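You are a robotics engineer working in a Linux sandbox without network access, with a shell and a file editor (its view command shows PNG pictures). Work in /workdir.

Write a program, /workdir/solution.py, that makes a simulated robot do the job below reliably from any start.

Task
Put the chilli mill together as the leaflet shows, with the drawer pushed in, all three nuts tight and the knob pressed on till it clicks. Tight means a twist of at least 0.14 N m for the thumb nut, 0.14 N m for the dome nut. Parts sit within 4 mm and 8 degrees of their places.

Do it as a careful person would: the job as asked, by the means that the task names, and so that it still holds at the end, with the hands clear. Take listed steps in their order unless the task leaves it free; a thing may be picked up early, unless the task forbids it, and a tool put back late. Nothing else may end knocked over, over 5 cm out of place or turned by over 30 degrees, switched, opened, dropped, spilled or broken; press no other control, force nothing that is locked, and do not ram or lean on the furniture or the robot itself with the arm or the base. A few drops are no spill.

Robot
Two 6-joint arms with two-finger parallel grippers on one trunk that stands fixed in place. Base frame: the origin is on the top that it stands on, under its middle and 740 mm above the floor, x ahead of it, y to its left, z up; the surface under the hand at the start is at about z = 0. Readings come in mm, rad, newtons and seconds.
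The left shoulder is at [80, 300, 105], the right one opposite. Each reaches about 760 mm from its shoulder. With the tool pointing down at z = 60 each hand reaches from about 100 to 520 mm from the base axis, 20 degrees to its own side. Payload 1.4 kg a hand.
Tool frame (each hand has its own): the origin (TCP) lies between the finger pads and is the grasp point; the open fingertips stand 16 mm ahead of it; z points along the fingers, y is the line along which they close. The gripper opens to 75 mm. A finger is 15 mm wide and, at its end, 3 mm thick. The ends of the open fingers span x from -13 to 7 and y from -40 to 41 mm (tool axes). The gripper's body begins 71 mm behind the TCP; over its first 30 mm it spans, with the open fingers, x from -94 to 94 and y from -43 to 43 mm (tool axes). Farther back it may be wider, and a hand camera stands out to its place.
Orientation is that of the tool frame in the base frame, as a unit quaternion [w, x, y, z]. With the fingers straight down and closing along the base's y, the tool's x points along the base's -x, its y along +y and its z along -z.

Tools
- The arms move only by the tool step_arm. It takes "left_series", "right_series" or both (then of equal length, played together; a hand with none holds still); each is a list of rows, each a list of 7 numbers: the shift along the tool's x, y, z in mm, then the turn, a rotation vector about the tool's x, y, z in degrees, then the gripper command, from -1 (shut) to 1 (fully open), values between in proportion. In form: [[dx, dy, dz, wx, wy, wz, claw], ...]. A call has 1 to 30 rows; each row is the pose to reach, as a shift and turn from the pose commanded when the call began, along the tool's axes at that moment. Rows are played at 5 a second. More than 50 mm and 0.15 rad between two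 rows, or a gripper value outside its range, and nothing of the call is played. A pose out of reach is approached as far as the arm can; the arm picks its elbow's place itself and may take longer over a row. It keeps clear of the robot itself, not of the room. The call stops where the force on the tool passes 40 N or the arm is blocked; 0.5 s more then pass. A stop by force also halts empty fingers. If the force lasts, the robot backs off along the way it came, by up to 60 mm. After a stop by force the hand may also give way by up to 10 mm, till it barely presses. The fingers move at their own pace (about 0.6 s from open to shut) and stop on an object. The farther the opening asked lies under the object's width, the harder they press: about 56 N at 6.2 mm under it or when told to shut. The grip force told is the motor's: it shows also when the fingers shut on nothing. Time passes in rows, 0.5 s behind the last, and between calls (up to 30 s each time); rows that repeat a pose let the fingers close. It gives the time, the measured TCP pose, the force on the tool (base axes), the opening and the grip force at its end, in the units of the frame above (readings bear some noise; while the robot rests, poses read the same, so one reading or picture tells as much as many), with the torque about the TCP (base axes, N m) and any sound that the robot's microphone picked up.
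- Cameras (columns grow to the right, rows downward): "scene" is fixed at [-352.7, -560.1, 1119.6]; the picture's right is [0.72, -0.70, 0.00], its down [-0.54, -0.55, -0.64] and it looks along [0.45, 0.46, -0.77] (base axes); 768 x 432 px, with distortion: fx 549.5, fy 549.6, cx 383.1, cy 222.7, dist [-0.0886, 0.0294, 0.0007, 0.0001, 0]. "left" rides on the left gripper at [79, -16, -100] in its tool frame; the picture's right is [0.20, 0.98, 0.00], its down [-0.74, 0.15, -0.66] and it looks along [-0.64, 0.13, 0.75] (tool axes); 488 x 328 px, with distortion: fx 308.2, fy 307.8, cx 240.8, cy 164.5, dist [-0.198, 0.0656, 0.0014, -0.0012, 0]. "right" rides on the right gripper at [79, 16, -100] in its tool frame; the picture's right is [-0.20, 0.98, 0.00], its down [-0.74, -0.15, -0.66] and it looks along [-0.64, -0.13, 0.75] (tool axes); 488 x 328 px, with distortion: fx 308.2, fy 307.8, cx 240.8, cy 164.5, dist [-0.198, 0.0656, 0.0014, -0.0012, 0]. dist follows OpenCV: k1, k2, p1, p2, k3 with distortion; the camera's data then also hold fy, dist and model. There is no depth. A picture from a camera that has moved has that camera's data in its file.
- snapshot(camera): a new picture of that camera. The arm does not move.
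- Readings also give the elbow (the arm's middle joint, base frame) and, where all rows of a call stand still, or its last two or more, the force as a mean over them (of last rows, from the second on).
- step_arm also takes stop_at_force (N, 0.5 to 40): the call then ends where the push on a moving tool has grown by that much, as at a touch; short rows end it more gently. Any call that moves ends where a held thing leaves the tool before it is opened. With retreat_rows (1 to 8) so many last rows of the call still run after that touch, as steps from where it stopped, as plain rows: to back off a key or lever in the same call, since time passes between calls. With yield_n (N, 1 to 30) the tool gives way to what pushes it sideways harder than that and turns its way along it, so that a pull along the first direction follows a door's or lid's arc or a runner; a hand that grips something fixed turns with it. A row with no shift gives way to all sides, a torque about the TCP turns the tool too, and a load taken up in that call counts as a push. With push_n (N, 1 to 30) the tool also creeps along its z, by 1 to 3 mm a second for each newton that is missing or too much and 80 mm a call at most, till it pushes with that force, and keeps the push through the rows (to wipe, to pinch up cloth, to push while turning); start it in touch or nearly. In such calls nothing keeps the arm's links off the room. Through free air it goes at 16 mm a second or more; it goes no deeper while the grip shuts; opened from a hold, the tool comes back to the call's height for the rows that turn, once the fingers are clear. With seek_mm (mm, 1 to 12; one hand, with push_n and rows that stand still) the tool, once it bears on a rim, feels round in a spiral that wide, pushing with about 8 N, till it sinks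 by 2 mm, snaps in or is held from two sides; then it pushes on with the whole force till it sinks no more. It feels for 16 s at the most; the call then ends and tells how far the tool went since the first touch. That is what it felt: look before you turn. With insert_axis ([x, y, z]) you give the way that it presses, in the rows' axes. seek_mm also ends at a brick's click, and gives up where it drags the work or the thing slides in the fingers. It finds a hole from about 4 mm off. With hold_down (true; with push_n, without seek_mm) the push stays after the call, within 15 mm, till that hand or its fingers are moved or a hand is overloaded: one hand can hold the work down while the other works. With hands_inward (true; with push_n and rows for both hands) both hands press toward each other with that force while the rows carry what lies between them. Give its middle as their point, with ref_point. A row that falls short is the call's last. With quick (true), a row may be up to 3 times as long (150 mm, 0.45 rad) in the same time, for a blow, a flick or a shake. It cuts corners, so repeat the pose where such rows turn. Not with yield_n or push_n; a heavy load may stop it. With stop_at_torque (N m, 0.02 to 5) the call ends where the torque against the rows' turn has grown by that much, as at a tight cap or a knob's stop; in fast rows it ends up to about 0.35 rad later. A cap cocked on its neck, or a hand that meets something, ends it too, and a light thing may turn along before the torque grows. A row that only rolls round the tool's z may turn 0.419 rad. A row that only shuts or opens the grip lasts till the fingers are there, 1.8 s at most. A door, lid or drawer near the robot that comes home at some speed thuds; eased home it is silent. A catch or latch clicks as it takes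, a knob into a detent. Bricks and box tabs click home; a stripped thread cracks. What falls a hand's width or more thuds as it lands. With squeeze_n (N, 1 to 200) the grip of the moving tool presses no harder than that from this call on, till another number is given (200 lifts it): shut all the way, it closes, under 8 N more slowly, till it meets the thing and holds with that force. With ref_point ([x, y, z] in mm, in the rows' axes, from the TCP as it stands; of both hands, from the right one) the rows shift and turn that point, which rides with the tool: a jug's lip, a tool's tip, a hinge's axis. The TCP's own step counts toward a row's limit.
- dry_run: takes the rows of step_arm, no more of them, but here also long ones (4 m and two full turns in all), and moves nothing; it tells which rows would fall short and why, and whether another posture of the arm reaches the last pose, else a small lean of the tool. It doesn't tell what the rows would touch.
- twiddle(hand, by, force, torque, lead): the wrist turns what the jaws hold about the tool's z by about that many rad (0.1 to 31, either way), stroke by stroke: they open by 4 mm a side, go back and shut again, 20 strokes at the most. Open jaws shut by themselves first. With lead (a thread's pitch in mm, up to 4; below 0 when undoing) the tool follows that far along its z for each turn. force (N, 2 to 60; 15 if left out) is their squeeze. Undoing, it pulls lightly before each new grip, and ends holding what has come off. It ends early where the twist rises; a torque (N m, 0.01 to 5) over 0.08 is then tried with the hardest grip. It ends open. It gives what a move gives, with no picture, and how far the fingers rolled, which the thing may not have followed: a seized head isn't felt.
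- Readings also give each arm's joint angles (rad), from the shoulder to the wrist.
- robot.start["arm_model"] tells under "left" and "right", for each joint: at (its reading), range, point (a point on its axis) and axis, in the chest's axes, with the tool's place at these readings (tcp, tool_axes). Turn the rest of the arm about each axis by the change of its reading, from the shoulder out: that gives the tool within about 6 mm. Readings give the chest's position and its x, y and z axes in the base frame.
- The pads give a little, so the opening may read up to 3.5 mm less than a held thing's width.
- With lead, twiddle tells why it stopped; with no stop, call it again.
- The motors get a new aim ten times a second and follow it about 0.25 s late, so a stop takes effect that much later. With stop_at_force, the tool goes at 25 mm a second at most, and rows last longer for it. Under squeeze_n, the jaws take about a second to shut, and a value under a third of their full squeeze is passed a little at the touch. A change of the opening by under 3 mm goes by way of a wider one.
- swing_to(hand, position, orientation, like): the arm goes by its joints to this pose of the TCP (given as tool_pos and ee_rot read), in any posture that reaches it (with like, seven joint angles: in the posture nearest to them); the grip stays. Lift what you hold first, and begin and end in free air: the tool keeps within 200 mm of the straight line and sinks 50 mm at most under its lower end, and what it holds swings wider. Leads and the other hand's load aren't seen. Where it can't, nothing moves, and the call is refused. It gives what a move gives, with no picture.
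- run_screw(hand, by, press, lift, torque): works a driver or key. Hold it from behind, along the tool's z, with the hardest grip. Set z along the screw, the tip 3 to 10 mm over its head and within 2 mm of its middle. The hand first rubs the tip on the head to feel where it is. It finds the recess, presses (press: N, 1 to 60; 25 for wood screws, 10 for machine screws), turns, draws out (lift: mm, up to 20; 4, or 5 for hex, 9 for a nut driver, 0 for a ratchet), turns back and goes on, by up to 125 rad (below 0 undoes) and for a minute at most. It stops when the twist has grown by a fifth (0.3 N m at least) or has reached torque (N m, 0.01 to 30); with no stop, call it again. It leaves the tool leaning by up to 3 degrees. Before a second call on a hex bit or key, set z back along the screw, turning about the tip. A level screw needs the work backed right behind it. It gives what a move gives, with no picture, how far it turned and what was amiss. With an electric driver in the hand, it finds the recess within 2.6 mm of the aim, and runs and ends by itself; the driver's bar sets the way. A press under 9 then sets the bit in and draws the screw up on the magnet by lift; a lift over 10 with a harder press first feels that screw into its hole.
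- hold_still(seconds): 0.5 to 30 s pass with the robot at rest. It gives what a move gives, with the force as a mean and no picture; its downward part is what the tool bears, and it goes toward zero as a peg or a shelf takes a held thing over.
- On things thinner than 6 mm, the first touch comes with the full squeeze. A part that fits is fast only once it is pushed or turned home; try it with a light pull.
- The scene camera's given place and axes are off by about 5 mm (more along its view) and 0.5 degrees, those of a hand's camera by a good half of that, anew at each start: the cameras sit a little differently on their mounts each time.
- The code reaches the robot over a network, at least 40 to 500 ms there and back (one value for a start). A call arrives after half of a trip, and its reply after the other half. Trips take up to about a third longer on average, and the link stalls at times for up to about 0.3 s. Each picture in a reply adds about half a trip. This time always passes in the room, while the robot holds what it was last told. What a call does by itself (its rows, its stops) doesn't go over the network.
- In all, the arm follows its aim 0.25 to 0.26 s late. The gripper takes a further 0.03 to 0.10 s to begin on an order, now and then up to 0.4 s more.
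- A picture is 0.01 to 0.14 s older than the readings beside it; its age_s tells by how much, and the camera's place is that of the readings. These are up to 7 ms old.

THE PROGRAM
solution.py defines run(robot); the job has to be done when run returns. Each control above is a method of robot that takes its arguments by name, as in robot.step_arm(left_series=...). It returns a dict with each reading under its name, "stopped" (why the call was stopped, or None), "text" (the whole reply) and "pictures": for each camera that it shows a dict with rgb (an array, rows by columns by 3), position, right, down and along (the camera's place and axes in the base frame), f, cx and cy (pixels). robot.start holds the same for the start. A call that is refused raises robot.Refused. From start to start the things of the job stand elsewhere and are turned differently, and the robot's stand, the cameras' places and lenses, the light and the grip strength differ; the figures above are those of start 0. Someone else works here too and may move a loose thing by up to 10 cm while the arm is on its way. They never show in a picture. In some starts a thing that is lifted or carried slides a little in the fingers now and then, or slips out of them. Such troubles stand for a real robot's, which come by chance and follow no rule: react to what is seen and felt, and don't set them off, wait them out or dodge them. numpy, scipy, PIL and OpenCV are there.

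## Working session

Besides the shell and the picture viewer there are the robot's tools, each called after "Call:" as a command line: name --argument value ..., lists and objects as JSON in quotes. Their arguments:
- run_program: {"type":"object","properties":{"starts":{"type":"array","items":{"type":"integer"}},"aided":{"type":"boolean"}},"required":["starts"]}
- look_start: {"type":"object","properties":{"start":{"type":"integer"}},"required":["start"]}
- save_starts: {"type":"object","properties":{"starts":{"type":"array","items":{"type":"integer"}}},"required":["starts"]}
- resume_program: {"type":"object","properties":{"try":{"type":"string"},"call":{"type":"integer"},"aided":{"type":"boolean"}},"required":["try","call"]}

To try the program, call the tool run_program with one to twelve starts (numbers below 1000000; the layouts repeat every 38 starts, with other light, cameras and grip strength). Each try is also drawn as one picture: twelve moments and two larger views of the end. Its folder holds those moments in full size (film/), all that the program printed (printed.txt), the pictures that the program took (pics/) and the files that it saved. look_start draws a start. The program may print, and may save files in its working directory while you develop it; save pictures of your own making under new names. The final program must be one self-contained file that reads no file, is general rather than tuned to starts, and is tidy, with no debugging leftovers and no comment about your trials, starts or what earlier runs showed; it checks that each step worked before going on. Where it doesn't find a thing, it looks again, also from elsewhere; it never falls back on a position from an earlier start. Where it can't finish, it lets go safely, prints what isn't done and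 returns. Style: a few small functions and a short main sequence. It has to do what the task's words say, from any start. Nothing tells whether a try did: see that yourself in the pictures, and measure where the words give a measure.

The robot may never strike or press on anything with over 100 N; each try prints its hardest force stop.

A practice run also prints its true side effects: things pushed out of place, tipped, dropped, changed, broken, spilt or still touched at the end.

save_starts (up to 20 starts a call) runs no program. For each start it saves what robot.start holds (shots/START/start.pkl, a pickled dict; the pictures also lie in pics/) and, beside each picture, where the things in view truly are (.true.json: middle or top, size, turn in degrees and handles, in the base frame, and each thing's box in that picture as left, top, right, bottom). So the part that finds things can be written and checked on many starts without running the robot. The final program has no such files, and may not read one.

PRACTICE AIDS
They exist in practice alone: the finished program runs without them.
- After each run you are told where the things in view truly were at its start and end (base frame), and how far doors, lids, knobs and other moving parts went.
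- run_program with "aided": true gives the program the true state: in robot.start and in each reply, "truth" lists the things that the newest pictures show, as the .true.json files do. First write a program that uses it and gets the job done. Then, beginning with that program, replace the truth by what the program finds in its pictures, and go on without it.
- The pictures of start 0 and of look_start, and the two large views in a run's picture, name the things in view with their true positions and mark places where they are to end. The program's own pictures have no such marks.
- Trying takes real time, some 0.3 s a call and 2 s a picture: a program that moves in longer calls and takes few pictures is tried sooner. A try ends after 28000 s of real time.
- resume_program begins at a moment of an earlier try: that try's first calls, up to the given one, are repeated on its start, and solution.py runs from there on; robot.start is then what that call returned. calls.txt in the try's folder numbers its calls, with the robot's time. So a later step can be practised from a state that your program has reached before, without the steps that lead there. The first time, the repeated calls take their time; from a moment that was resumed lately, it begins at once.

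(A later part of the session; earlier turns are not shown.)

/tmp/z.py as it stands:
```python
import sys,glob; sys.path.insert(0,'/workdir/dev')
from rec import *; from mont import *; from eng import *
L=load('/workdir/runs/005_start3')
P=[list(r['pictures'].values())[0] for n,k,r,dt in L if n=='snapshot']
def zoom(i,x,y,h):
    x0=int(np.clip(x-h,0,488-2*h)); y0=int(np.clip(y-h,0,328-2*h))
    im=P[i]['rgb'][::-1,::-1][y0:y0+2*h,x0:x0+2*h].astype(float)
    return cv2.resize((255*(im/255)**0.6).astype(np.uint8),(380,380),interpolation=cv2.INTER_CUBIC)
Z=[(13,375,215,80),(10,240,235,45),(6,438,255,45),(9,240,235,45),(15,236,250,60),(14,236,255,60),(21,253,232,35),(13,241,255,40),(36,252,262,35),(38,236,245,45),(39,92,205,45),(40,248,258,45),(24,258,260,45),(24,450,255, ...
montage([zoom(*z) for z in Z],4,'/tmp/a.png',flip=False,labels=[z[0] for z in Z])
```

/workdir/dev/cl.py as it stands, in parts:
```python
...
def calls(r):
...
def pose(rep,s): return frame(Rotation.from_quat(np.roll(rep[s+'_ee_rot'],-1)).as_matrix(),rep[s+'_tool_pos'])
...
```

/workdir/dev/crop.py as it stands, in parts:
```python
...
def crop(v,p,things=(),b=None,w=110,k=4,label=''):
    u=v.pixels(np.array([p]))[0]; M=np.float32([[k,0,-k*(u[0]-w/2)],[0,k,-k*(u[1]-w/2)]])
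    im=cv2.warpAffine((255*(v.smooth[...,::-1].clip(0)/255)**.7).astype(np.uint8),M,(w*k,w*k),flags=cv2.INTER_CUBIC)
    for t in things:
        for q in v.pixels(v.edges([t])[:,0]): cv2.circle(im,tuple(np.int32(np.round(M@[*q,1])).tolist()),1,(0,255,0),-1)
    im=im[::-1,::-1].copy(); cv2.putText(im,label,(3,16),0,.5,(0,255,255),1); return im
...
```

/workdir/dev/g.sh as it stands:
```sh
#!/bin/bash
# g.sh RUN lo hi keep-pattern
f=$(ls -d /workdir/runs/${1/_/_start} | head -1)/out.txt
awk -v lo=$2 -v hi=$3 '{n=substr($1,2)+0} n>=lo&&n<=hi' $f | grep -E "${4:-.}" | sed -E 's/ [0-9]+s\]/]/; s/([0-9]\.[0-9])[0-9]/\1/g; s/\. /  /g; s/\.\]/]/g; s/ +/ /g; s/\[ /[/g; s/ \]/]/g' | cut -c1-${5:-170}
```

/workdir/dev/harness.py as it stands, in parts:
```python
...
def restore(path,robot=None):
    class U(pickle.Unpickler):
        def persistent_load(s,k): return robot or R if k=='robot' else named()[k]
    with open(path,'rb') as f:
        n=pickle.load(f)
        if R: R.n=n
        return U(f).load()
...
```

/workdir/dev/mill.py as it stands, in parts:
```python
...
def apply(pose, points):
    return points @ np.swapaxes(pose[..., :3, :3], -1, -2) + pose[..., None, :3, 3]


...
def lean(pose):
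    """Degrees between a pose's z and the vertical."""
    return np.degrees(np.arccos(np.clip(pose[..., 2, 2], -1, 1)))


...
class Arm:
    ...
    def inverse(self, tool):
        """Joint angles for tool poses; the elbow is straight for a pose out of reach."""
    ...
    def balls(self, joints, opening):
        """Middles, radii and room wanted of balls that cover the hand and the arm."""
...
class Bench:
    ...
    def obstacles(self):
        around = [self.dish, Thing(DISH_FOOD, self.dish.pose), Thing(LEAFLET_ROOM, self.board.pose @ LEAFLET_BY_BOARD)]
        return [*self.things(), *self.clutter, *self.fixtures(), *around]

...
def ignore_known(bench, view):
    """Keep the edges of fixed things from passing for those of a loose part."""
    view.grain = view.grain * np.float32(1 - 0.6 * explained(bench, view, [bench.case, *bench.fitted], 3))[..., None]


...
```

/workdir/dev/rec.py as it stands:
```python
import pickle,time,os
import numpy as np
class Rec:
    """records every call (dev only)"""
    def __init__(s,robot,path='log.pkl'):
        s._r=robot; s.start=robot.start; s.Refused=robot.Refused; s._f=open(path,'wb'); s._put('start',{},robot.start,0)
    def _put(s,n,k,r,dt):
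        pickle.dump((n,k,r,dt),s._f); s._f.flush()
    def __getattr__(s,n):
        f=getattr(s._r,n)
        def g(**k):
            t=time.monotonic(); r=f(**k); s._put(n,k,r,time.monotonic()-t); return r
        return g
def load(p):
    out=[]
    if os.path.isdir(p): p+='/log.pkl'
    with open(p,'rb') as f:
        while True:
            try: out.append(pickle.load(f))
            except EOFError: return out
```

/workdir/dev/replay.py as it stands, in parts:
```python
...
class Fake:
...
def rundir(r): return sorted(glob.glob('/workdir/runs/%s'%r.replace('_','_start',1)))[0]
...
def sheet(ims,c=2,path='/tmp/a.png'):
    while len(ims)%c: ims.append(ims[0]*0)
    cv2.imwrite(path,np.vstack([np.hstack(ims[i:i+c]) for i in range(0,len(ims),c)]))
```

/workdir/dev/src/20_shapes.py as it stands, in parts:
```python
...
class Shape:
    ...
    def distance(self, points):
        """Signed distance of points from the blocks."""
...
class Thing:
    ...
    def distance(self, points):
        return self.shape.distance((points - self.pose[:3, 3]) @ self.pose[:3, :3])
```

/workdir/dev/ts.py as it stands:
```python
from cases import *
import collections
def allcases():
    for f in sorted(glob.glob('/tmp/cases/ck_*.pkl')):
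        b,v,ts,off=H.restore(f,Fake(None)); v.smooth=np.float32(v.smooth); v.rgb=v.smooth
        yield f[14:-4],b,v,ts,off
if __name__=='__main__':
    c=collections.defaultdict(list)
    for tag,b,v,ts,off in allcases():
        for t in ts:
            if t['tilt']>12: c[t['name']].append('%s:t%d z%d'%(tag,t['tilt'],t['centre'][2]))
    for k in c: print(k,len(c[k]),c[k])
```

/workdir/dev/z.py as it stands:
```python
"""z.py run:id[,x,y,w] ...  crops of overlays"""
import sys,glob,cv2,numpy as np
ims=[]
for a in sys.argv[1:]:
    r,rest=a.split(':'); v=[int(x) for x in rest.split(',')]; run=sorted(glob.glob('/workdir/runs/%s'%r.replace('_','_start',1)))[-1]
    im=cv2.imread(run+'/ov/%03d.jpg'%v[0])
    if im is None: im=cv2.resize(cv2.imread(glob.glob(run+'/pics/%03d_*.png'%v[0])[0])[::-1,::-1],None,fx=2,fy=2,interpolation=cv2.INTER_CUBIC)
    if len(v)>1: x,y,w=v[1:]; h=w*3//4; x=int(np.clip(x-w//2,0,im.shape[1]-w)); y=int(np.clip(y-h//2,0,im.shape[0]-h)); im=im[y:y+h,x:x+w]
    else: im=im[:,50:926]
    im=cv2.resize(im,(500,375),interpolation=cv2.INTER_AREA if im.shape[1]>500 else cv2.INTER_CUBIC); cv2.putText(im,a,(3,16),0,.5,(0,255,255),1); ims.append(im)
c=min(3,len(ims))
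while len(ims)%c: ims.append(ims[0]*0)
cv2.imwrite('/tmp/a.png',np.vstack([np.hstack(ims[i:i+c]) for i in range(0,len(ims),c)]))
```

View /tmp/a.png

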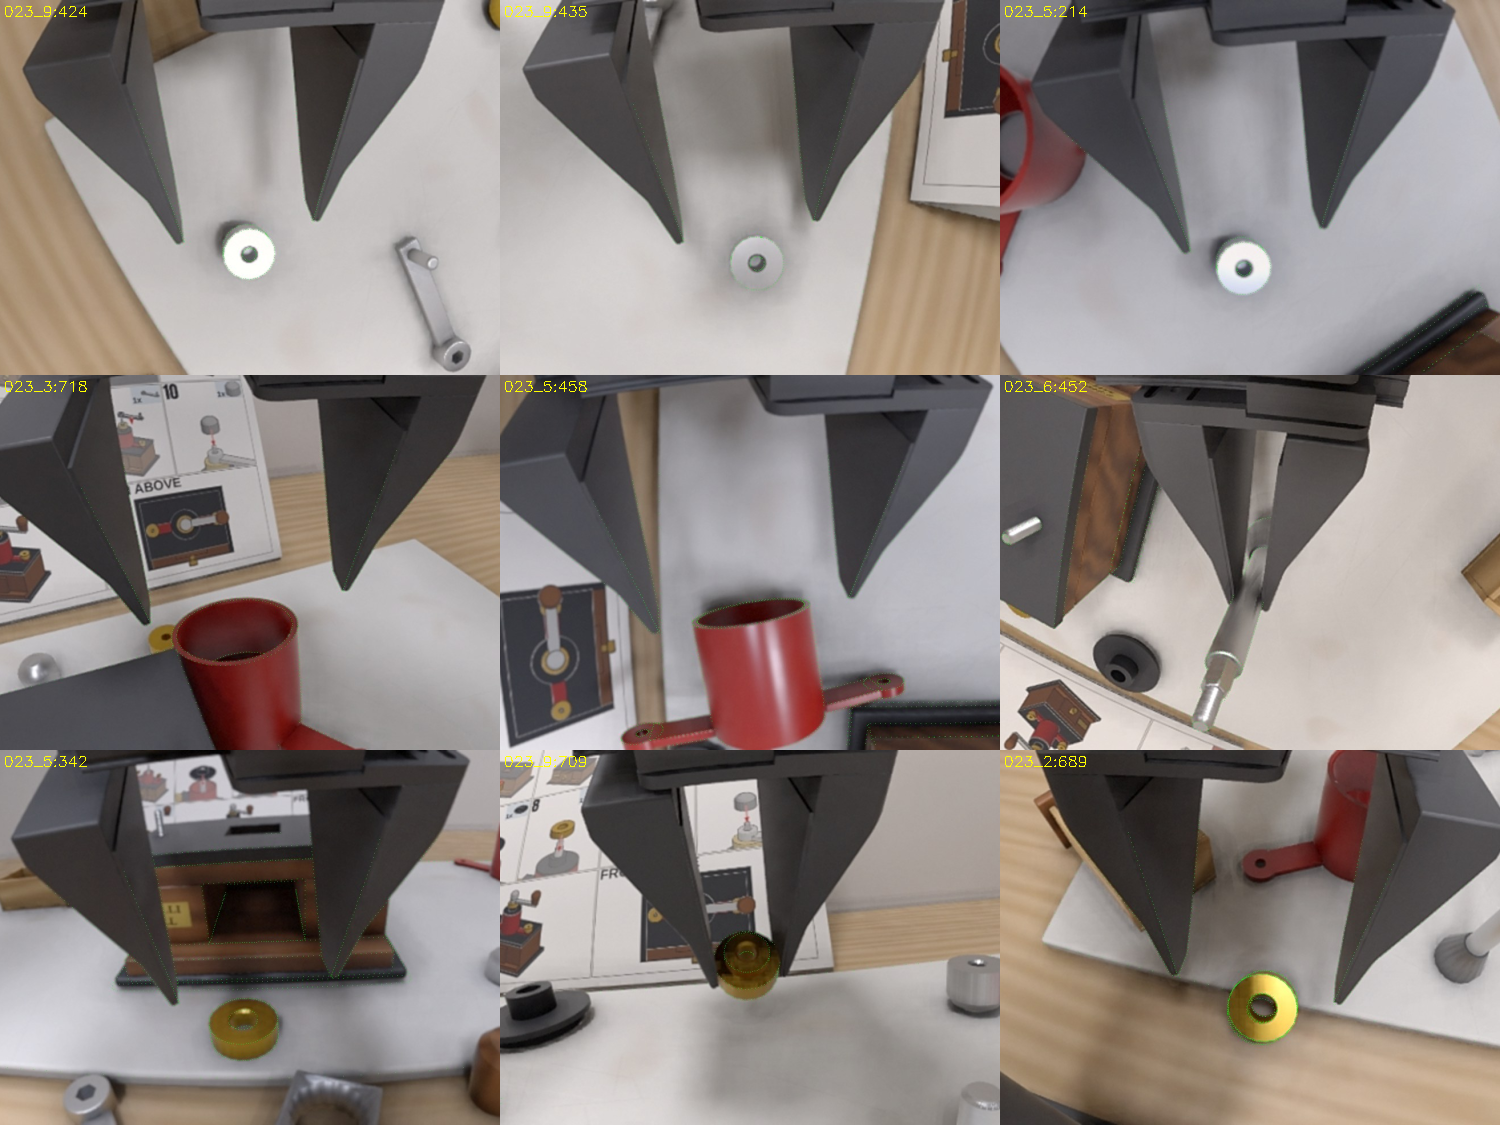

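```bash
cd /workdir/dev; cat > /tmp/t.py <<'E'
import sys; sys.path.insert(0,'/workdir/dev')
from cl import *
import glob
r='/workdir/runs/023_start6'; L=calls(r); print(sorted(glob.glob(r+'/ck_*')))
b=H.restore(sorted(glob.glob(r+'/ck_v4*'))[0],Fake(L[0][2]))[0]
a=b.arms[0]; a.read=a.inverse(pose(L[453][2],'left')); print(a.tool, 180-lean(a.tool))
p,rad,room=a.balls(a.read,11)
d=b.board.distance(p)-rad; i=np.argsort(d)[:6]; print(i,d[i],apply(inv(a.tool),p[i]))
for t in b.obstacles():
    d=t.distance(p)-rad
    if d.min()<25: print(t.kind and t.kind.name,t.middle,d.min(),d.argmin())
print(L[453][2]['text'])
E
python /tmp/t.py; grep -n "hardest\|force" ../runs/023_start6/printed.txt
```

```text
['/workdir/runs/023_start6/ck_c159.pkl', '/workdir/runs/023_start6/ck_c25.pkl', '/workdir/runs/023_start6/ck_c275.pkl', '/workdir/runs/023_start6/ck_c374.pkl', '/workdir/runs/023_start6/ck_c468.pkl', '/workdir/runs/023_start6/ck_c520.pkl', '/workdir/runs/023_start6/ck_c602.pkl', '/workdir/runs/023_start6/ck_c79.pkl', '/workdir/runs/023_start6/ck_v128.pkl', '/workdir/runs/023_start6/ck_v223.pkl', '/workdir/runs/023_start6/ck_v253.pkl', '/workdir/runs/023_start6/ck_v339.pkl', '/workdir/runs/023_start6/ck_v426.pkl', '/workdir/runs/023_start6/ck_v498.pkl', '/workdir/runs/023_start6/ck_v52.pkl', '/workdir/runs/023_start6/ck_v576.pkl', '/workdir/runs/023_start6/ck_v631.pkl']
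[[  0.38   0.32   0.87 287.29]
 [  0.12  -0.95   0.29 235.99]
 [  0.92  -0.01  -0.4   73.06]
 [  0.     0.     0.     1.  ]] 66.29846807832622
[74 73 72 64 65 54] [ 7.37  7.63  7.89 23.38 23.69 29.52] [[-78.    30.   -86.  ]
 [-78.     0.   -86.  ]
 [-78.   -30.   -86.  ]
 [-55.    17.8  -54.  ]
 [-55.   -17.8  -54.  ]
 [-45.01  14.41 -38.  ]]
None [302.96  79.06  58.95] 21.367467287278537 80
None [ 57.46 316.71  70.  ] 19.550305779179524 87
time: 924.8
left_tool_pos: [285.9, 214.1, 72.6]
left_ee_rot: [-0.065, 0.833, 0.146, 0.53]
left_contact_force: [1.6, -1.1, -0.8]
left_wrist_torque: [-0.19, 0.12, 0.13]
left_width: 10.9
left_gripper_force: 52.0
left_joint angles: [1.129, -0.227, 0.0, 2.875, 0.194, 2.676, -1.852]
left_elbow: [44.7, 334.4, 363.2]
right_tool_pos: [152.7, -438.0, 249.5]
right_ee_rot: [0.202, 0.452, 0.861, -0.114]
right_contact_force: [-1.2, 0.0, 0.1]
right_wrist_torque: [0.02, -0.02, 0.03]
right_width: 75.1
right_gripper_force: 0.0
right_joint angles: [-0.963, -0.503, 0.0, 1.689, 1.487, 1.587, 0.0]
right_elbow: [-1.5, -210.1, 336.5]
left joints allow a turn about the tool's z of: [0.175, -4.363]
chest position: [-0.0, 0.1, 104.8]
chest axes: [[1.0, 0.0, 0.0], [0.0, 1.0, 0.0], [0.0, 0.0, 1.0]]
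stops so far: 1, the hardest at 40 N
stopped in row 3 (left hand): the force on the tool passed its limit at 40 N (the readings are from after the stop); the commanded pose is now the measured one
```

```bash
cd /workdir/dev; grep -n "LIKELIEST burr" ../runs/023_*/out.txt | cut -c1-220; cat cases.py | head -70; cat crop.py
```

```text
../runs/023_start1/out.txt:531:[404 1188s] LIKELIEST burr ring [122. 136.  13.] lean 19 -> burr ring [121. 136.  14.] lean 22 0.50 | TRUE ([113.0, 136.0, 15.0], 21)
../runs/023_start10/out.txt:184:[157 369s] LIKELIEST burr ring [156. 219.  17.] lean 19 -> burr ring [159. 219.  15.] lean 18 0.57 | TRUE ([163.0, 221.0, 15.0], 19)
../runs/023_start10/out.txt:229:[193 432s] LIKELIEST burr ring [304. 387.  19.] lean 1 -> burr ring [302. 385.  20.] lean 177 0.51 | TRUE ([307.0, 389.0, 19.0], 0)
../runs/023_start10/out.txt:260:[238 506s] LIKELIEST burr ring [262. 352.  28.] lean 92 -> burr ring [262. 353.  27.] lean 89 0.60 | TRUE ([266.0, 356.0, 28.0], 90)
../runs/023_start11/out.txt:434:[369 962s] LIKELIEST burr ring [165.  -4.  14.] lean 20 -> burr ring [167.  -2.  15.] lean 20 0.52 | TRUE ([164.0, 0.0, 15.0], 159)
../runs/023_start2/out.txt:655:[587 1214s] LIKELIEST burr ring [443.  -2.  18.] lean 1 -> burr ring [443.  -2.  18.] lean 0 0.52 | TRUE ([450.0, -3.0, 19.0], 0)
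../runs/023_start3/out.txt:236:[178 358s] LIKELIEST burr ring [241. 201.  19.] lean 2 -> burr ring [242. 200.  20.] lean 0 0.50 | TRUE ([254.0, 199.0, 19.0], 180)
../runs/023_start7/out.txt:403:[319 588s] LIKELIEST burr ring [257. -20.  98.] lean 0 -> burr ring [257. -21.  99.] lean 1 0.55 | TRUE ([265.0, -18.0, 99.0], 0)
../runs/023_start8/out.txt:637:[529 1086s] LIKELIEST burr ring [ 290. -124.   17.] lean 1 -> burr ring [ 293. -122.   17.] lean 1 0.53 | TRUE ([283.0, -130.0, 19.0], 0)
"""collect close views of loose parts with their true tilt"""
from replay import *
import pickle,re
class Cam(Fake):
    Refused=Exception
    def snapshot(s,camera): return s.rep
def cks(d):
    out=[]
    for f in glob.glob(d+'/ck_*.pkl'): out.append((pickle.load(open(f,'rb')),f))
    return sorted(out)
def upgrade(b):
    b.vain_searches=0
    for a in b.arms:
        if not hasattr(a,'parked'): a.parked=a.nearest(move(*a.base, yaw=55 * np.sign(a.base[1])) @ move(170, 0, 250, pitch=160))
        a.refusals=getattr(a,"refusals",[])
    b.unsteady=CRANK,KNOB; b.dish=Thing(DISH,b.board.pose@DISH_BY_BOARD)
    return b
def view_at(d,L,n):
    R=Cam(L[0][2]); ck=cks(d); b=upgrade(H.restore(([f for m,f in ck if m<=n] or [ck[0][1]])[-1],R))
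    for name,k,rep,_ in L[max(0,n-12):n+1]:
        for a in b.arms:
            if a.side+'_ee_rot' in rep:
                a.read=a.inverse(frame(Rotation.from_quat(np.roll(rep[a.side+'_ee_rot'],-1)).as_matrix(),rep[a.side+'_tool_pos'])); a.opening=rep[a.side+'_width']
    R.rep=L[n][2]; a=b.arms[L[n][1]['camera']=='right']; a.load=None
    return b,a,look(b,a)
def log_of(d):
    out=[]
    with open(d+'/log.pkl','rb') as f:
        while True:
            try: out.append(pickle.load(f))
            except Exception: return out
def decode(L,n):
    for q in L[n][2].get('pictures',{}).values():
        if q['rgb'].ndim<3: q['rgb']=cv2.imdecode(q['rgb'],1)
if __name__=='__main__':
  H.log=lambda *a:0; os.makedirs('/tmp/cases',exist_ok=True); os.chdir('/tmp/cases')
  for d in sys.argv[1:]:
    if not cks(d): continue
    L=log_of(d); txt=open(d+'/out.txt').read(); ns=set(); tag=d.split('/')[-1].replace('start','')
    for m in re.finditer(r'\[(\d+) \d+s\] approach',txt):
        n=int(m[1])
        while L[n][0]!='snapshot': n-=1
        ns.add(n)
    for m in re.finditer(r'\[(\d+) \d+s\] close_look',txt):
        n=int(m[1])+1
        while n<len(L) and L[n][0]!='snapshot': n+=1
        if n<len(L): ns.add(n)
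    for n in sorted(ns):
        if L[n][1]['camera']=='scene': continue
        pic=L[n][2]['pictures'][L[n][1]['camera']]; eye=np.array(pic['position']); T=L[n][2].get('truth',[])
        ts=[t for t in T if t['name'] in NAMES and norm(t['centre']-eye)<260 and (t['centre'][2]<50 or t['tilt']>20 or t['name']=='burr spindle' and t['centre'][2]<80) and unit(t['centre']-eye)@pic['along']>.9]
        if not ts: continue
        decode(L,n); b,a,v=view_at(d,L,n)
        case=[t for e in L[:40] for t in e[2].get('truth',[]) if t['name']=='mill case'][0]
        off=b.case.pose[:3,3]-np.array(case['centre'])-(5.5,0,-49)
        v.rgb=None; v.__dict__.pop('gradients',0); v.__dict__.pop('grain',0); v.smooth=np.float16(v.smooth)
        for t in ts: H.save('%s_%d_%s_t%d'%(tag,n,t['name'].replace(' ','-'),t['tilt']),None) if 0 else None
        b.robot=None
        for x in b.arms: x.robot=None
        H.R=type('R',(),{'n':0})(); H.save('%s_%d'%(tag,n),(b,v,ts,off)); H.R=None
from ts import *
def case(tag):
    b,v,ts,off=H.restore('/tmp/cases/ck_%s.pkl'%tag,Fake(None)); v.smooth=np.float32(v.smooth); v.rgb=v.smooth; return upgrade(b),v,ts,off
def crop(v,p,things=(),b=None,w=110,k=4,label=''):
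    u=v.pixels(np.array([p]))[0]; M=np.float32([[k,0,-k*(u[0]-w/2)],[0,k,-k*(u[1]-w/2)]])
    im=cv2.warpAffine((255*(v.smooth[...,::-1].clip(0)/255)**.7).astype(np.uint8),M,(w*k,w*k),flags=cv2.INTER_CUBIC)
    for t in things:
        for q in v.pixels(v.edges([t])[:,0]): cv2.circle(im,tuple(np.int32(np.round(M@[*q,1])).tolist()),1,(0,255,0),-1)
    im=im[::-1,::-1].copy(); cv2.putText(im,label,(3,16),0,.5,(0,255,255),1); return im
if __name__=='__main__':
    ims=[]
    for a in sys.argv[1:]:
        tag,name=a.split(':'); b,v,ts,off=case(tag)
        for t in ts:
            if name in t['name']: ims.append(crop(v,t['centre']+off,label='%s t%d'%(tag,t['tilt']),w=100,k=4))
    sheet(ims,4)
```

```bash
cd /workdir/dev; cat > vv.py <<'E'
"""views of the two-sided checks"""
from crop import *
def vcase(spec):
    r,n=spec.split(':'); b,views,part,T=H.restore(rundir(r)+'/ck_v%s.pkl'%n,Fake(None))
    for v in views: v.rgb=np.float32(v.rgb); v.smooth=cv2.GaussianBlur(v.rgb,(0,0),.6); ignore_known(b,v)
    ts=[t for t in T if t['name'] in NAMES and NAMES[t['name']][0] is part.kind]
    return b,views,part,min(ts,key=lambda t: norm(t['centre']-part.middle),default=None)
if __name__=='__main__':
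    ims=[]
    for s in sys.argv[1:]:
        b,views,part,t=vcase(s)
        for v in views: ims.append(crop(v,part.middle,label='%s t%s'%(s,t and t['tilt']),w=124,k=3))
    sheet(ims,4)
E
python vv.py 023_1:404 023_10:157 023_10:193 023_11:369 023_2:587 023_3:178 023_7:319 023_8:529
```

```text
(no output)
```

View /tmp/a.png

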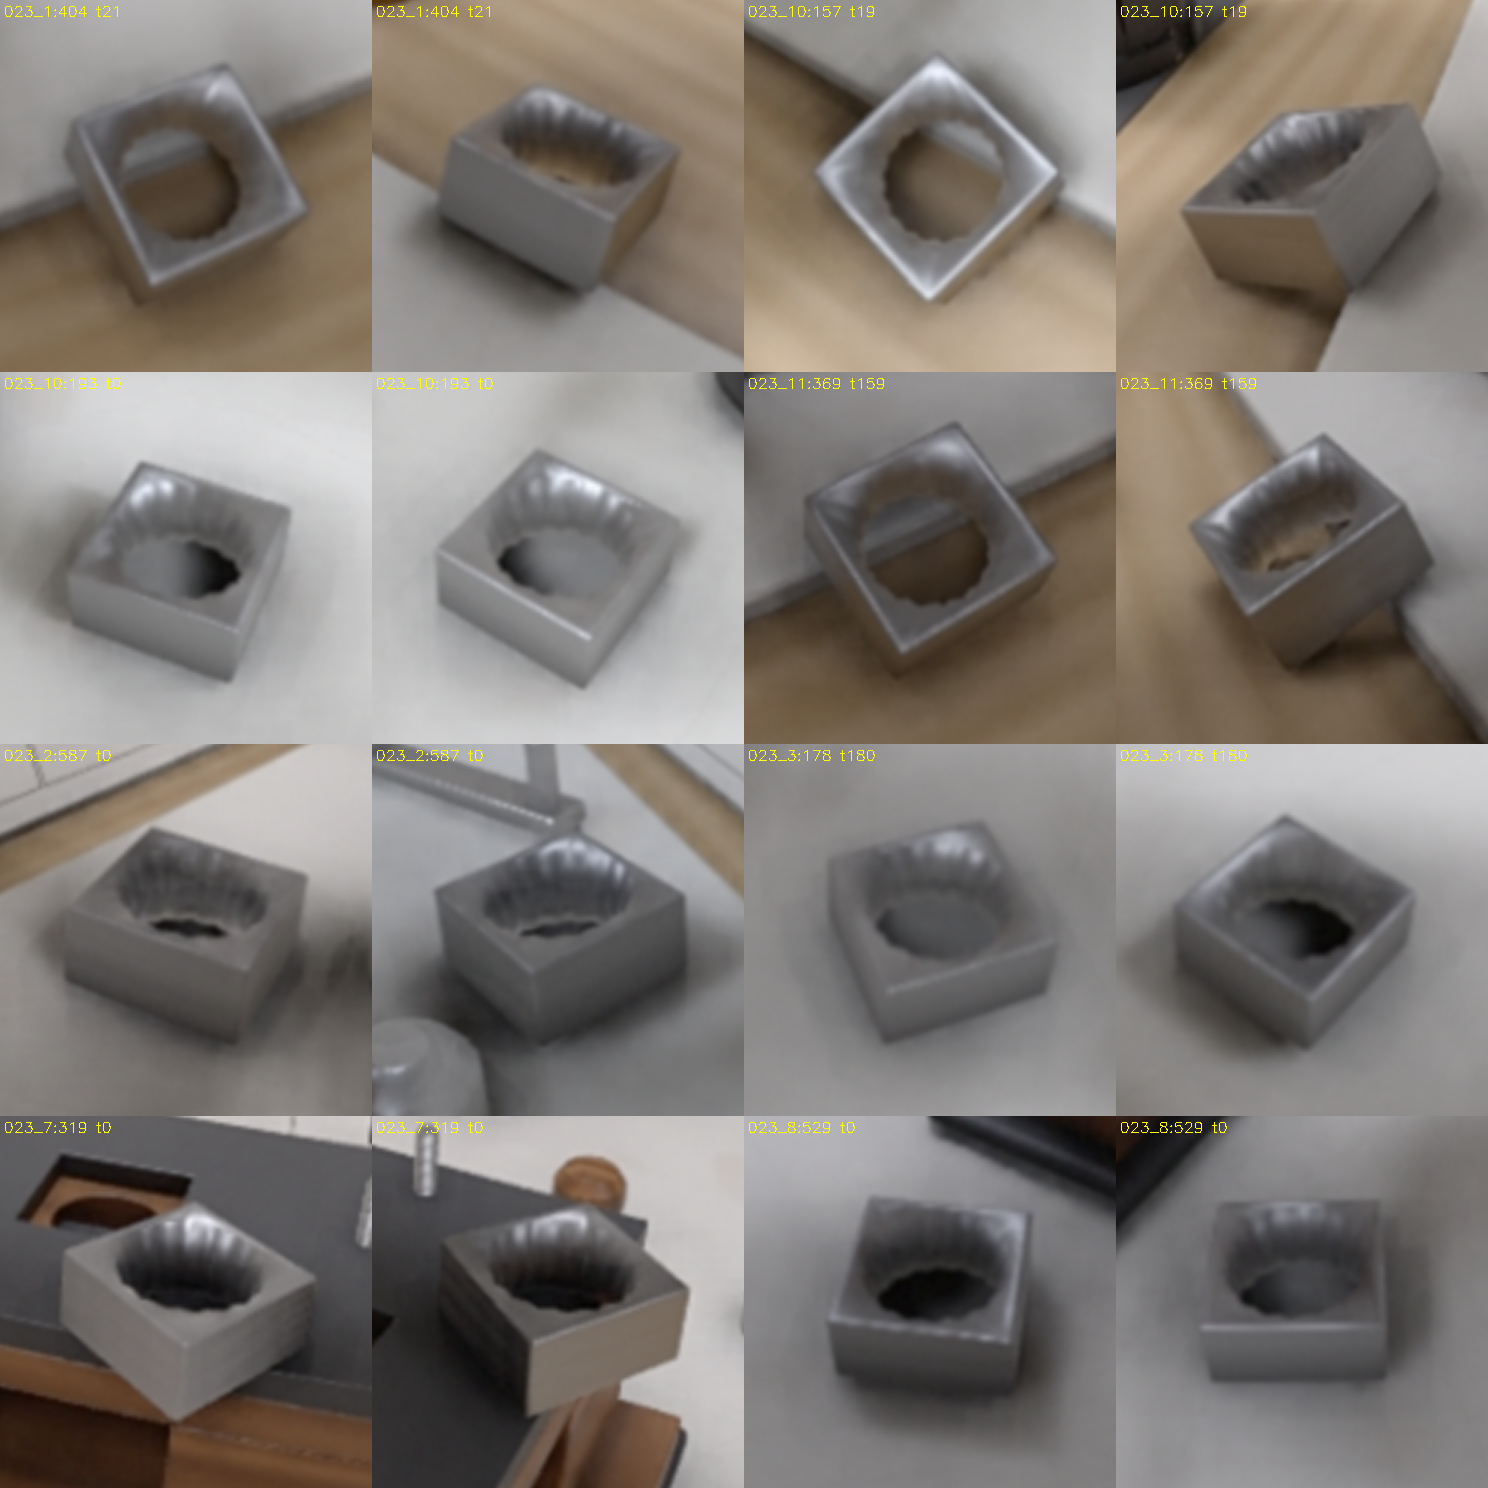

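```bash
cd /workdir/dev; P='LIKEL|plan|TROUB|STOP|DROP|approach|SEARCHED|NOT TR'; ./g.sh 023_2 110 271 "$P" 170 | grep -v SEARCHED; echo; ./g.sh 023_9 646 824 "$P" 170| grep -v SEARCHED; echo;  ./g.sh 023_11 130 254 "$P" 170| grep -v SEARCHED
```

```text
[111] DROPPED thumb nut [311.7 78.4 152.4]
[112] TROUBLE the thumb nut is not in the fingers
[127] LIKELIEST thumb nut [189 24 17] lean 2 -> thumb nut [187 26 18] lean 179 0.4 | TRUE ([195.0, 26.0, 18.0], 180)
[127] plan ['thumb nut'] -> right 160.9 tilt 172 az 12
[133] approach ['thumb nut'] -> False
[133] plan ['thumb nut'] -> left 161.1 tilt 172 az 30
[139] approach ['thumb nut'] -> True
[174] NOT TRACKED thumb nut
[181] LIKELIEST thumb nut [224 155 17] lean 179 -> thumb nut [224 154 17] lean 180 0.5 | TRUE ([231.0, 155.0, 18.0], 180)
[181] plan ['thumb nut'] -> left 162.2 tilt 180 az 26
[186] approach ['thumb nut'] -> True
[193] TROUBLE the thumb nut is not in the fingers
[206] LIKELIEST thumb nut [239 150 17] lean 2 -> thumb nut [237 147 17] lean 179 0.5 | TRUE ([245.0, 147.0, 18.0], 180)
[206] plan ['thumb nut'] -> left 162.5 tilt 180 az -90
[211] approach ['thumb nut'] -> True
[234] LIKELIEST thumb nut [357 204 17] lean 136 -> thumb nut [358 202 17] lean 180 0.5 | TRUE ([366.0, 202.0, 18.0], 180)
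[234] plan ['thumb nut'] -> left 163.2 tilt 180 az 20
[239] approach ['thumb nut'] -> False
[239] plan ['thumb nut'] -> left 1000.0 tilt 15 az 0
[239] TROUBLE no grip on the thumb nut leads to its place
[250] LIKELIEST thumb nut [357 203 17] lean 179 -> thumb nut [358 202 18] lean 179 0.5 | TRUE ([366.0, 202.0, 18.0], 180)
[250] plan ['thumb nut'] -> left 160.8 tilt 172 az -100
[255] approach ['thumb nut'] -> False
[255] plan ['thumb nut'] -> left 1000.0 tilt 15 az 0
[255] TROUBLE no grip on the thumb nut leads to its place
[266] LIKELIEST thumb nut [357 203 17] lean 179 -> thumb nut [358 202 18] lean 179 0.5 | TRUE ([366.0, 202.0, 18.0], 180)
[266] plan ['thumb nut'] -> left 160.8 tilt 172 az -100
[271] approach ['thumb nut'] -> False
[271] plan ['thumb nut'] -> left 1000.0 tilt 15 az 0
[271] TROUBLE no grip on the thumb nut leads to its place
[271] plan ['dome nut'] -> right 0.9 tilt 30 az 40

[647] DROPPED thumb nut [327.5 -72.8 147.6]
[648] TROUBLE the thumb nut is not in the fingers
[659] LIKELIEST thumb nut [220 -105 17] lean 1 -> thumb nut [219 -104 17] lean 179 0.6 | TRUE ([225.0, -108.0, 18.0], 180)
[659] plan ['thumb nut'] -> left 161.4 tilt 172 az -50
[666] approach ['thumb nut'] -> False
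[666] plan ['thumb nut'] -> left 1000.0 tilt 15 az -0
[666] TROUBLE no grip on the thumb nut leads to its place
[677] LIKELIEST thumb nut [219 -100 17] lean 1 -> thumb nut [219 -103 18] lean 179 0.4 | TRUE ([225.0, -108.0, 18.0], 180)
[677] plan ['thumb nut'] -> right 160.9 tilt 172 az 10
[683] approach ['thumb nut'] -> True
[715] TROUBLE the right arm does not get to its place
[734] LIKELIEST thumb nut [428 -161 15] lean 137 -> thumb nut [429 -162 17] lean 180 0.5 | TRUE ([435.0, -166.0, 18.0], 180)
[734] plan ['thumb nut'] -> right 162.3 tilt 180 az 50
[740] approach ['thumb nut'] -> True
[780] LIKELIEST thumb nut [425 -163 18] lean 137 -> thumb nut [429 -158 17] lean 180 0.5 | TRUE ([436.0, -162.0, 18.0], 180)
[780] plan ['thumb nut'] -> right 162.9 tilt 180 az 60
[785] approach ['thumb nut'] -> True
[811] LIKELIEST thumb nut [425 -157 16] lean 139 -> thumb nut [427 -155 17] lean 179 0.6 | TRUE ([433.0, -159.0, 18.0], 180)
[811] plan ['thumb nut'] -> left 1000.0 tilt 15 az -0
[811] TROUBLE no grip on the thumb nut leads to its place
[819] LIKELIEST thumb nut [428 -156 17] lean 179 -> thumb nut [428 -154 17] lean 179 0.6 | TRUE ([433.0, -159.0, 18.0], 180)
[819] plan ['thumb nut'] -> right 162.4 tilt 180 az 60
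[824] approach ['thumb nut'] -> False
[824] plan ['thumb nut'] -> left 1000.0 tilt 15 az -0
[824] TROUBLE no grip on the thumb nut leads to its place

[135] approach ['crank'] -> True
[148] TROUBLE the right arm does not get to its place
[148] plan ['crank'] -> right 5.2 tilt 8 az 110
[152] approach ['crank'] -> True
[177] plan ['crank'] -> right 0.3 tilt 30 az 60
[184] approach ['crank'] -> True
[190] TROUBLE the right arm does not get to its place
[198] NOT TRACKED drawer
[208] NOT TRACKED drawer
[220] NOT TRACKED drawer
[226] NOT TRACKED drawer
[234] NOT TRACKED drawer
[244] NOT TRACKED drawer
[246] NOT TRACKED drawer
[254] plan ['crank'] -> left 1000.0 tilt 45 az -100
[254] TROUBLE no grip on the crank leads to its place
[254] plan ['drawer'] -> left 0.1 tilt 15 az 0
```

```bash
cd /workdir/dev; P='LIKEL|plan|TROUB|STOP|DROP|approach|identify|close_look|NOT TR'; ./g.sh 023_4 250 350 "$P" 150 ; echo; ./g.sh 023_7 461 600 "$P" 150; echo;  ./g.sh 023_1 114 247 "$P" 150; echo; ./g.sh 023_11 190 254 "$P" 150
```

```text
[250] DROPPED spindle [321.0 129.0 176.0]
[251] TROUBLE the spindle is not in the fingers
[253] close_look [321 132 91]
[283] identify [510 147 9] True -> spindle [509 84 10] lean 93 0.4
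[283] close_look [510 147 9]
[285] close_look [510 147 9]
[287] close_look [462 143 19]
[289] close_look [462 143 19]
[291] close_look [511 39 9]
[293] close_look [511 39 9]
[296] close_look [512 -65 9]
[298] close_look [509 231 9]
[301] close_look [510 95 9]
[303] close_look [321 132 91]
[309] identify [458 142 19] False -> spindle [440 143 72] lean 1 0.4
[309] identify [510 143 9] False -> spindle [444 143 71] lean 4 0.4
[331] identify [510 143 9] True -> spindle [444 143 71] lean 4 0.4
[331] identify [510 147 9] True -> spindle [509 85 10] lean 93 0.4
[331] close_look [510 147 9]
[333] close_look [510 147 9]
[335] close_look [458 142 19]
[337] close_look [458 142 19]
[339] close_look [509 255 9]
[341] close_look [509 255 9]
[343] close_look [512 -53 9]
[346] close_look [511 79 9]
[349] TROUBLE the spindle is not found
[349] close_look [321 132 91]

[462] DROPPED lid [249.3 44.0 194.0]
[463] TROUBLE the lid is not in the fingers
[465] close_look [248 45 19]
[470] identify [204 48 19] False -> lid [209 75 30] lean 26 0.5
[470] identify [212 104 19] False -> lid [209 75 30] lean 26 0.5
[495] identify [204 48 19] True -> lid [209 75 30] lean 26 0.5
[495] identify [212 104 19] True -> lid [209 75 30] lean 26 0.5
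[495] close_look [204 48 19]
[497] close_look [204 48 19]
[499] close_look [212 104 19]
[501] close_look [212 104 19]
[503] close_look [504 97 9]
[505] close_look [504 97 9]
[507] close_look [93 -345 9]
[509] text: right hand out of reach, approached as far as the arm can: row 12 (row 12: the arm would meet the robot's body; short by 8.0 mm and 0.0 ra
[511] text: right hand out of reach, approached as far as the arm can: row 1 (row 1: the arm would meet the robot's body; short by 8.0 mm and 0.07 rad
[513] text: right hand out of reach, approached as far as the arm can: row 1 (row 1: the arm would meet the robot's body; short by 8.0 mm and 0.07 rad
[514] close_look [87 379 9]
[518] close_look [91 275 9]
[521] text: right hand out of reach, approached as far as the arm can: row 5 (row 5: the arm would meet the other arm; short by 5.0 mm and 0.07 rad) |
[523] text: right hand out of reach, approached as far as the arm can: row 1 (row 1: the arm would meet the other arm; short by 6.0 mm and 0.07 rad)
[525] text: right hand out of reach, approached as far as the arm can: row 1 (row 1: the arm would meet the other arm; short by 6.0 mm and 0.07 rad)
[526] close_look [85 -217 9]
[532] close_look [72 187 9]
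[536] close_look [248 45 19]
[543] identify [188 52 19] False -> lid [209 73 20] lean 3 0.4
[567] identify [188 52 19] True -> lid [209 73 20] lean 3 0.4
[567] close_look [188 52 19]
[569] close_look [188 52 19]
[573] close_look [306 -392 9]
[577] close_look [306 -392 9]
[579] close_look [93 -261 9]
[583] close_look [93 -261 9]
[585] close_look [87 379 9]
[588] close_look [505 -183 9]
[591] close_look [504 5 9]
[593] close_look [504 89 9]
[596] close_look [254 -392 9]
[599] TROUBLE the lid is not found
[599] close_look [248 45 19]

[114] TROUBLE the left arm does not get to its place
[114] plan ['spacer ring'] -> left 1.7 tilt 30 az 180
[121] approach ['spacer ring'] -> True
[127] TROUBLE the left arm does not get to its place
[140] NOT TRACKED burr ring
[155] close_look [472 -19 9]
[157] close_look [472 -19 9]
[159] close_look [472 61 9]
[161] close_look [472 61 9]
[164] close_look [473 177 9]
[166] close_look [473 177 9]
[168] close_look [471 -179 9]
[171] close_look [471 -99 9]
[173] close_look [114 371 9]
[176] close_look [110 -373 9]
[208] STOP step_arm stopped in row 18 (left hand): the arm was blocked; the commanded pose is now the measured one
[214] close_look [472 -47 9]
[219] close_look [472 -47 9]
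[222] close_look [472 33 9]
[224] close_look [472 33 9]
[227] close_look [473 153 9]
[230] close_look [473 153 9]
[232] close_look [471 -159 9]
[235] close_look [472 81 9]
[237] close_look [114 371 9]
[240] close_look [110 -373 9]
[243] close_look [111 -225 9]
[247] TROUBLE the spacer ring is not found
[247] plan ['knob'] -> right 0.2 tilt 30 az 30

[190] TROUBLE the right arm does not get to its place
[198] NOT TRACKED drawer
[206] identify [515 152 9] False -> crank [530 155 13] lean 7 0.4
[208] NOT TRACKED drawer
[220] NOT TRACKED drawer
[220] identify [334 319 19] True -> crank [312 314 21] lean 126 0.4
[220] identify [515 152 9] True -> crank [530 155 13] lean 7 0.4
[220] close_look [515 152 9]
[222] close_look [515 152 9]
[224] close_look [334 319 19]
[226] NOT TRACKED drawer
[226] close_look [334 319 19]
[228] close_look [106 370 9]
[230] close_look [106 370 9]
[232] close_look [274 311 19]
[234] NOT TRACKED drawer
[234] identify [515 172 9] False -> crank [528 154 14] lean 2 0.4
[234] close_look [285 -393 9]
[237] close_look [516 -136 9]
[239] identify [517 -180 9] True -> crank [518 -152 10] lean 123 0.4
[239] close_look [516 -24 9]
[242] close_look [251 219 19]
[244] NOT TRACKED drawer
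[244] identify [515 164 9] False -> crank [528 155 13] lean 2 0.4
[246] NOT TRACKED drawer
[254] identify [515 148 9] False -> crank [530 155 12] lean 10 0.5
[254] plan ['crank'] -> left 1000.0 tilt 45 az -100
[254] TROUBLE no grip on the crank leads to its place
[254] plan ['drawer'] -> left 0.1 tilt 15 az 0
```

```bash
cd /workdir/dev; ls ../runs/023_start4/ov | tr '\n' ' ' | cut -c1-900; python z.py 023_4:285 023_4:287 023_4:289 023_4:291 023_7:470 023_7:497 023_7:499 023_7:501 023_7:503
```

```text
010.jpg 013.jpg 016.jpg 019.jpg 021.jpg 024.jpg 027.jpg 030.jpg 032.jpg 035.jpg 039.jpg 041.jpg 045.jpg 055.jpg 058.jpg 060.jpg 063.jpg 072.jpg 076.jpg 079.jpg 086.jpg 088.jpg 091.jpg 099.jpg 102.jpg 105.jpg 108.jpg 110.jpg 112.jpg 119.jpg 123.jpg 130.jpg 140.jpg 147.jpg 150.jpg 153.jpg 155.jpg 161.jpg 165.jpg 172.jpg 174.jpg 181.jpg 188.jpg 191.jpg 198.jpg 200.jpg 202.jpg 204.jpg 206.jpg 213.jpg 220.jpg 222.jpg 225.jpg 227.jpg 229.jpg 233.jpg 237.jpg 244.jpg 246.jpg 249.jpg 256.jpg 258.jpg 260.jpg 262.jpg 264.jpg 266.jpg 268.jpg 271.jpg 274.jpg 278.jpg 280.jpg 283.jpg 285.jpg 287.jpg 289.jpg 291.jpg 293.jpg 296.jpg 298.jpg 301.jpg 303.jpg 305.jpg 307.jpg 309.jpg 311.jpg 313.jpg 315.jpg 318.jpg 321.jpg 324.jpg 327.jpg 329.jpg 331.jpg 333.jpg 335.jpg 337.jpg 339.jpg 341.jpg 343.jpg 346.jpg 349.jpg 351.jpg 353.jpg 355.jpg 357.jpg 359.jpg 361.jpg 363.jpg 366.jpg 368.jpg 370.jpg 373.jpg 377.
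```

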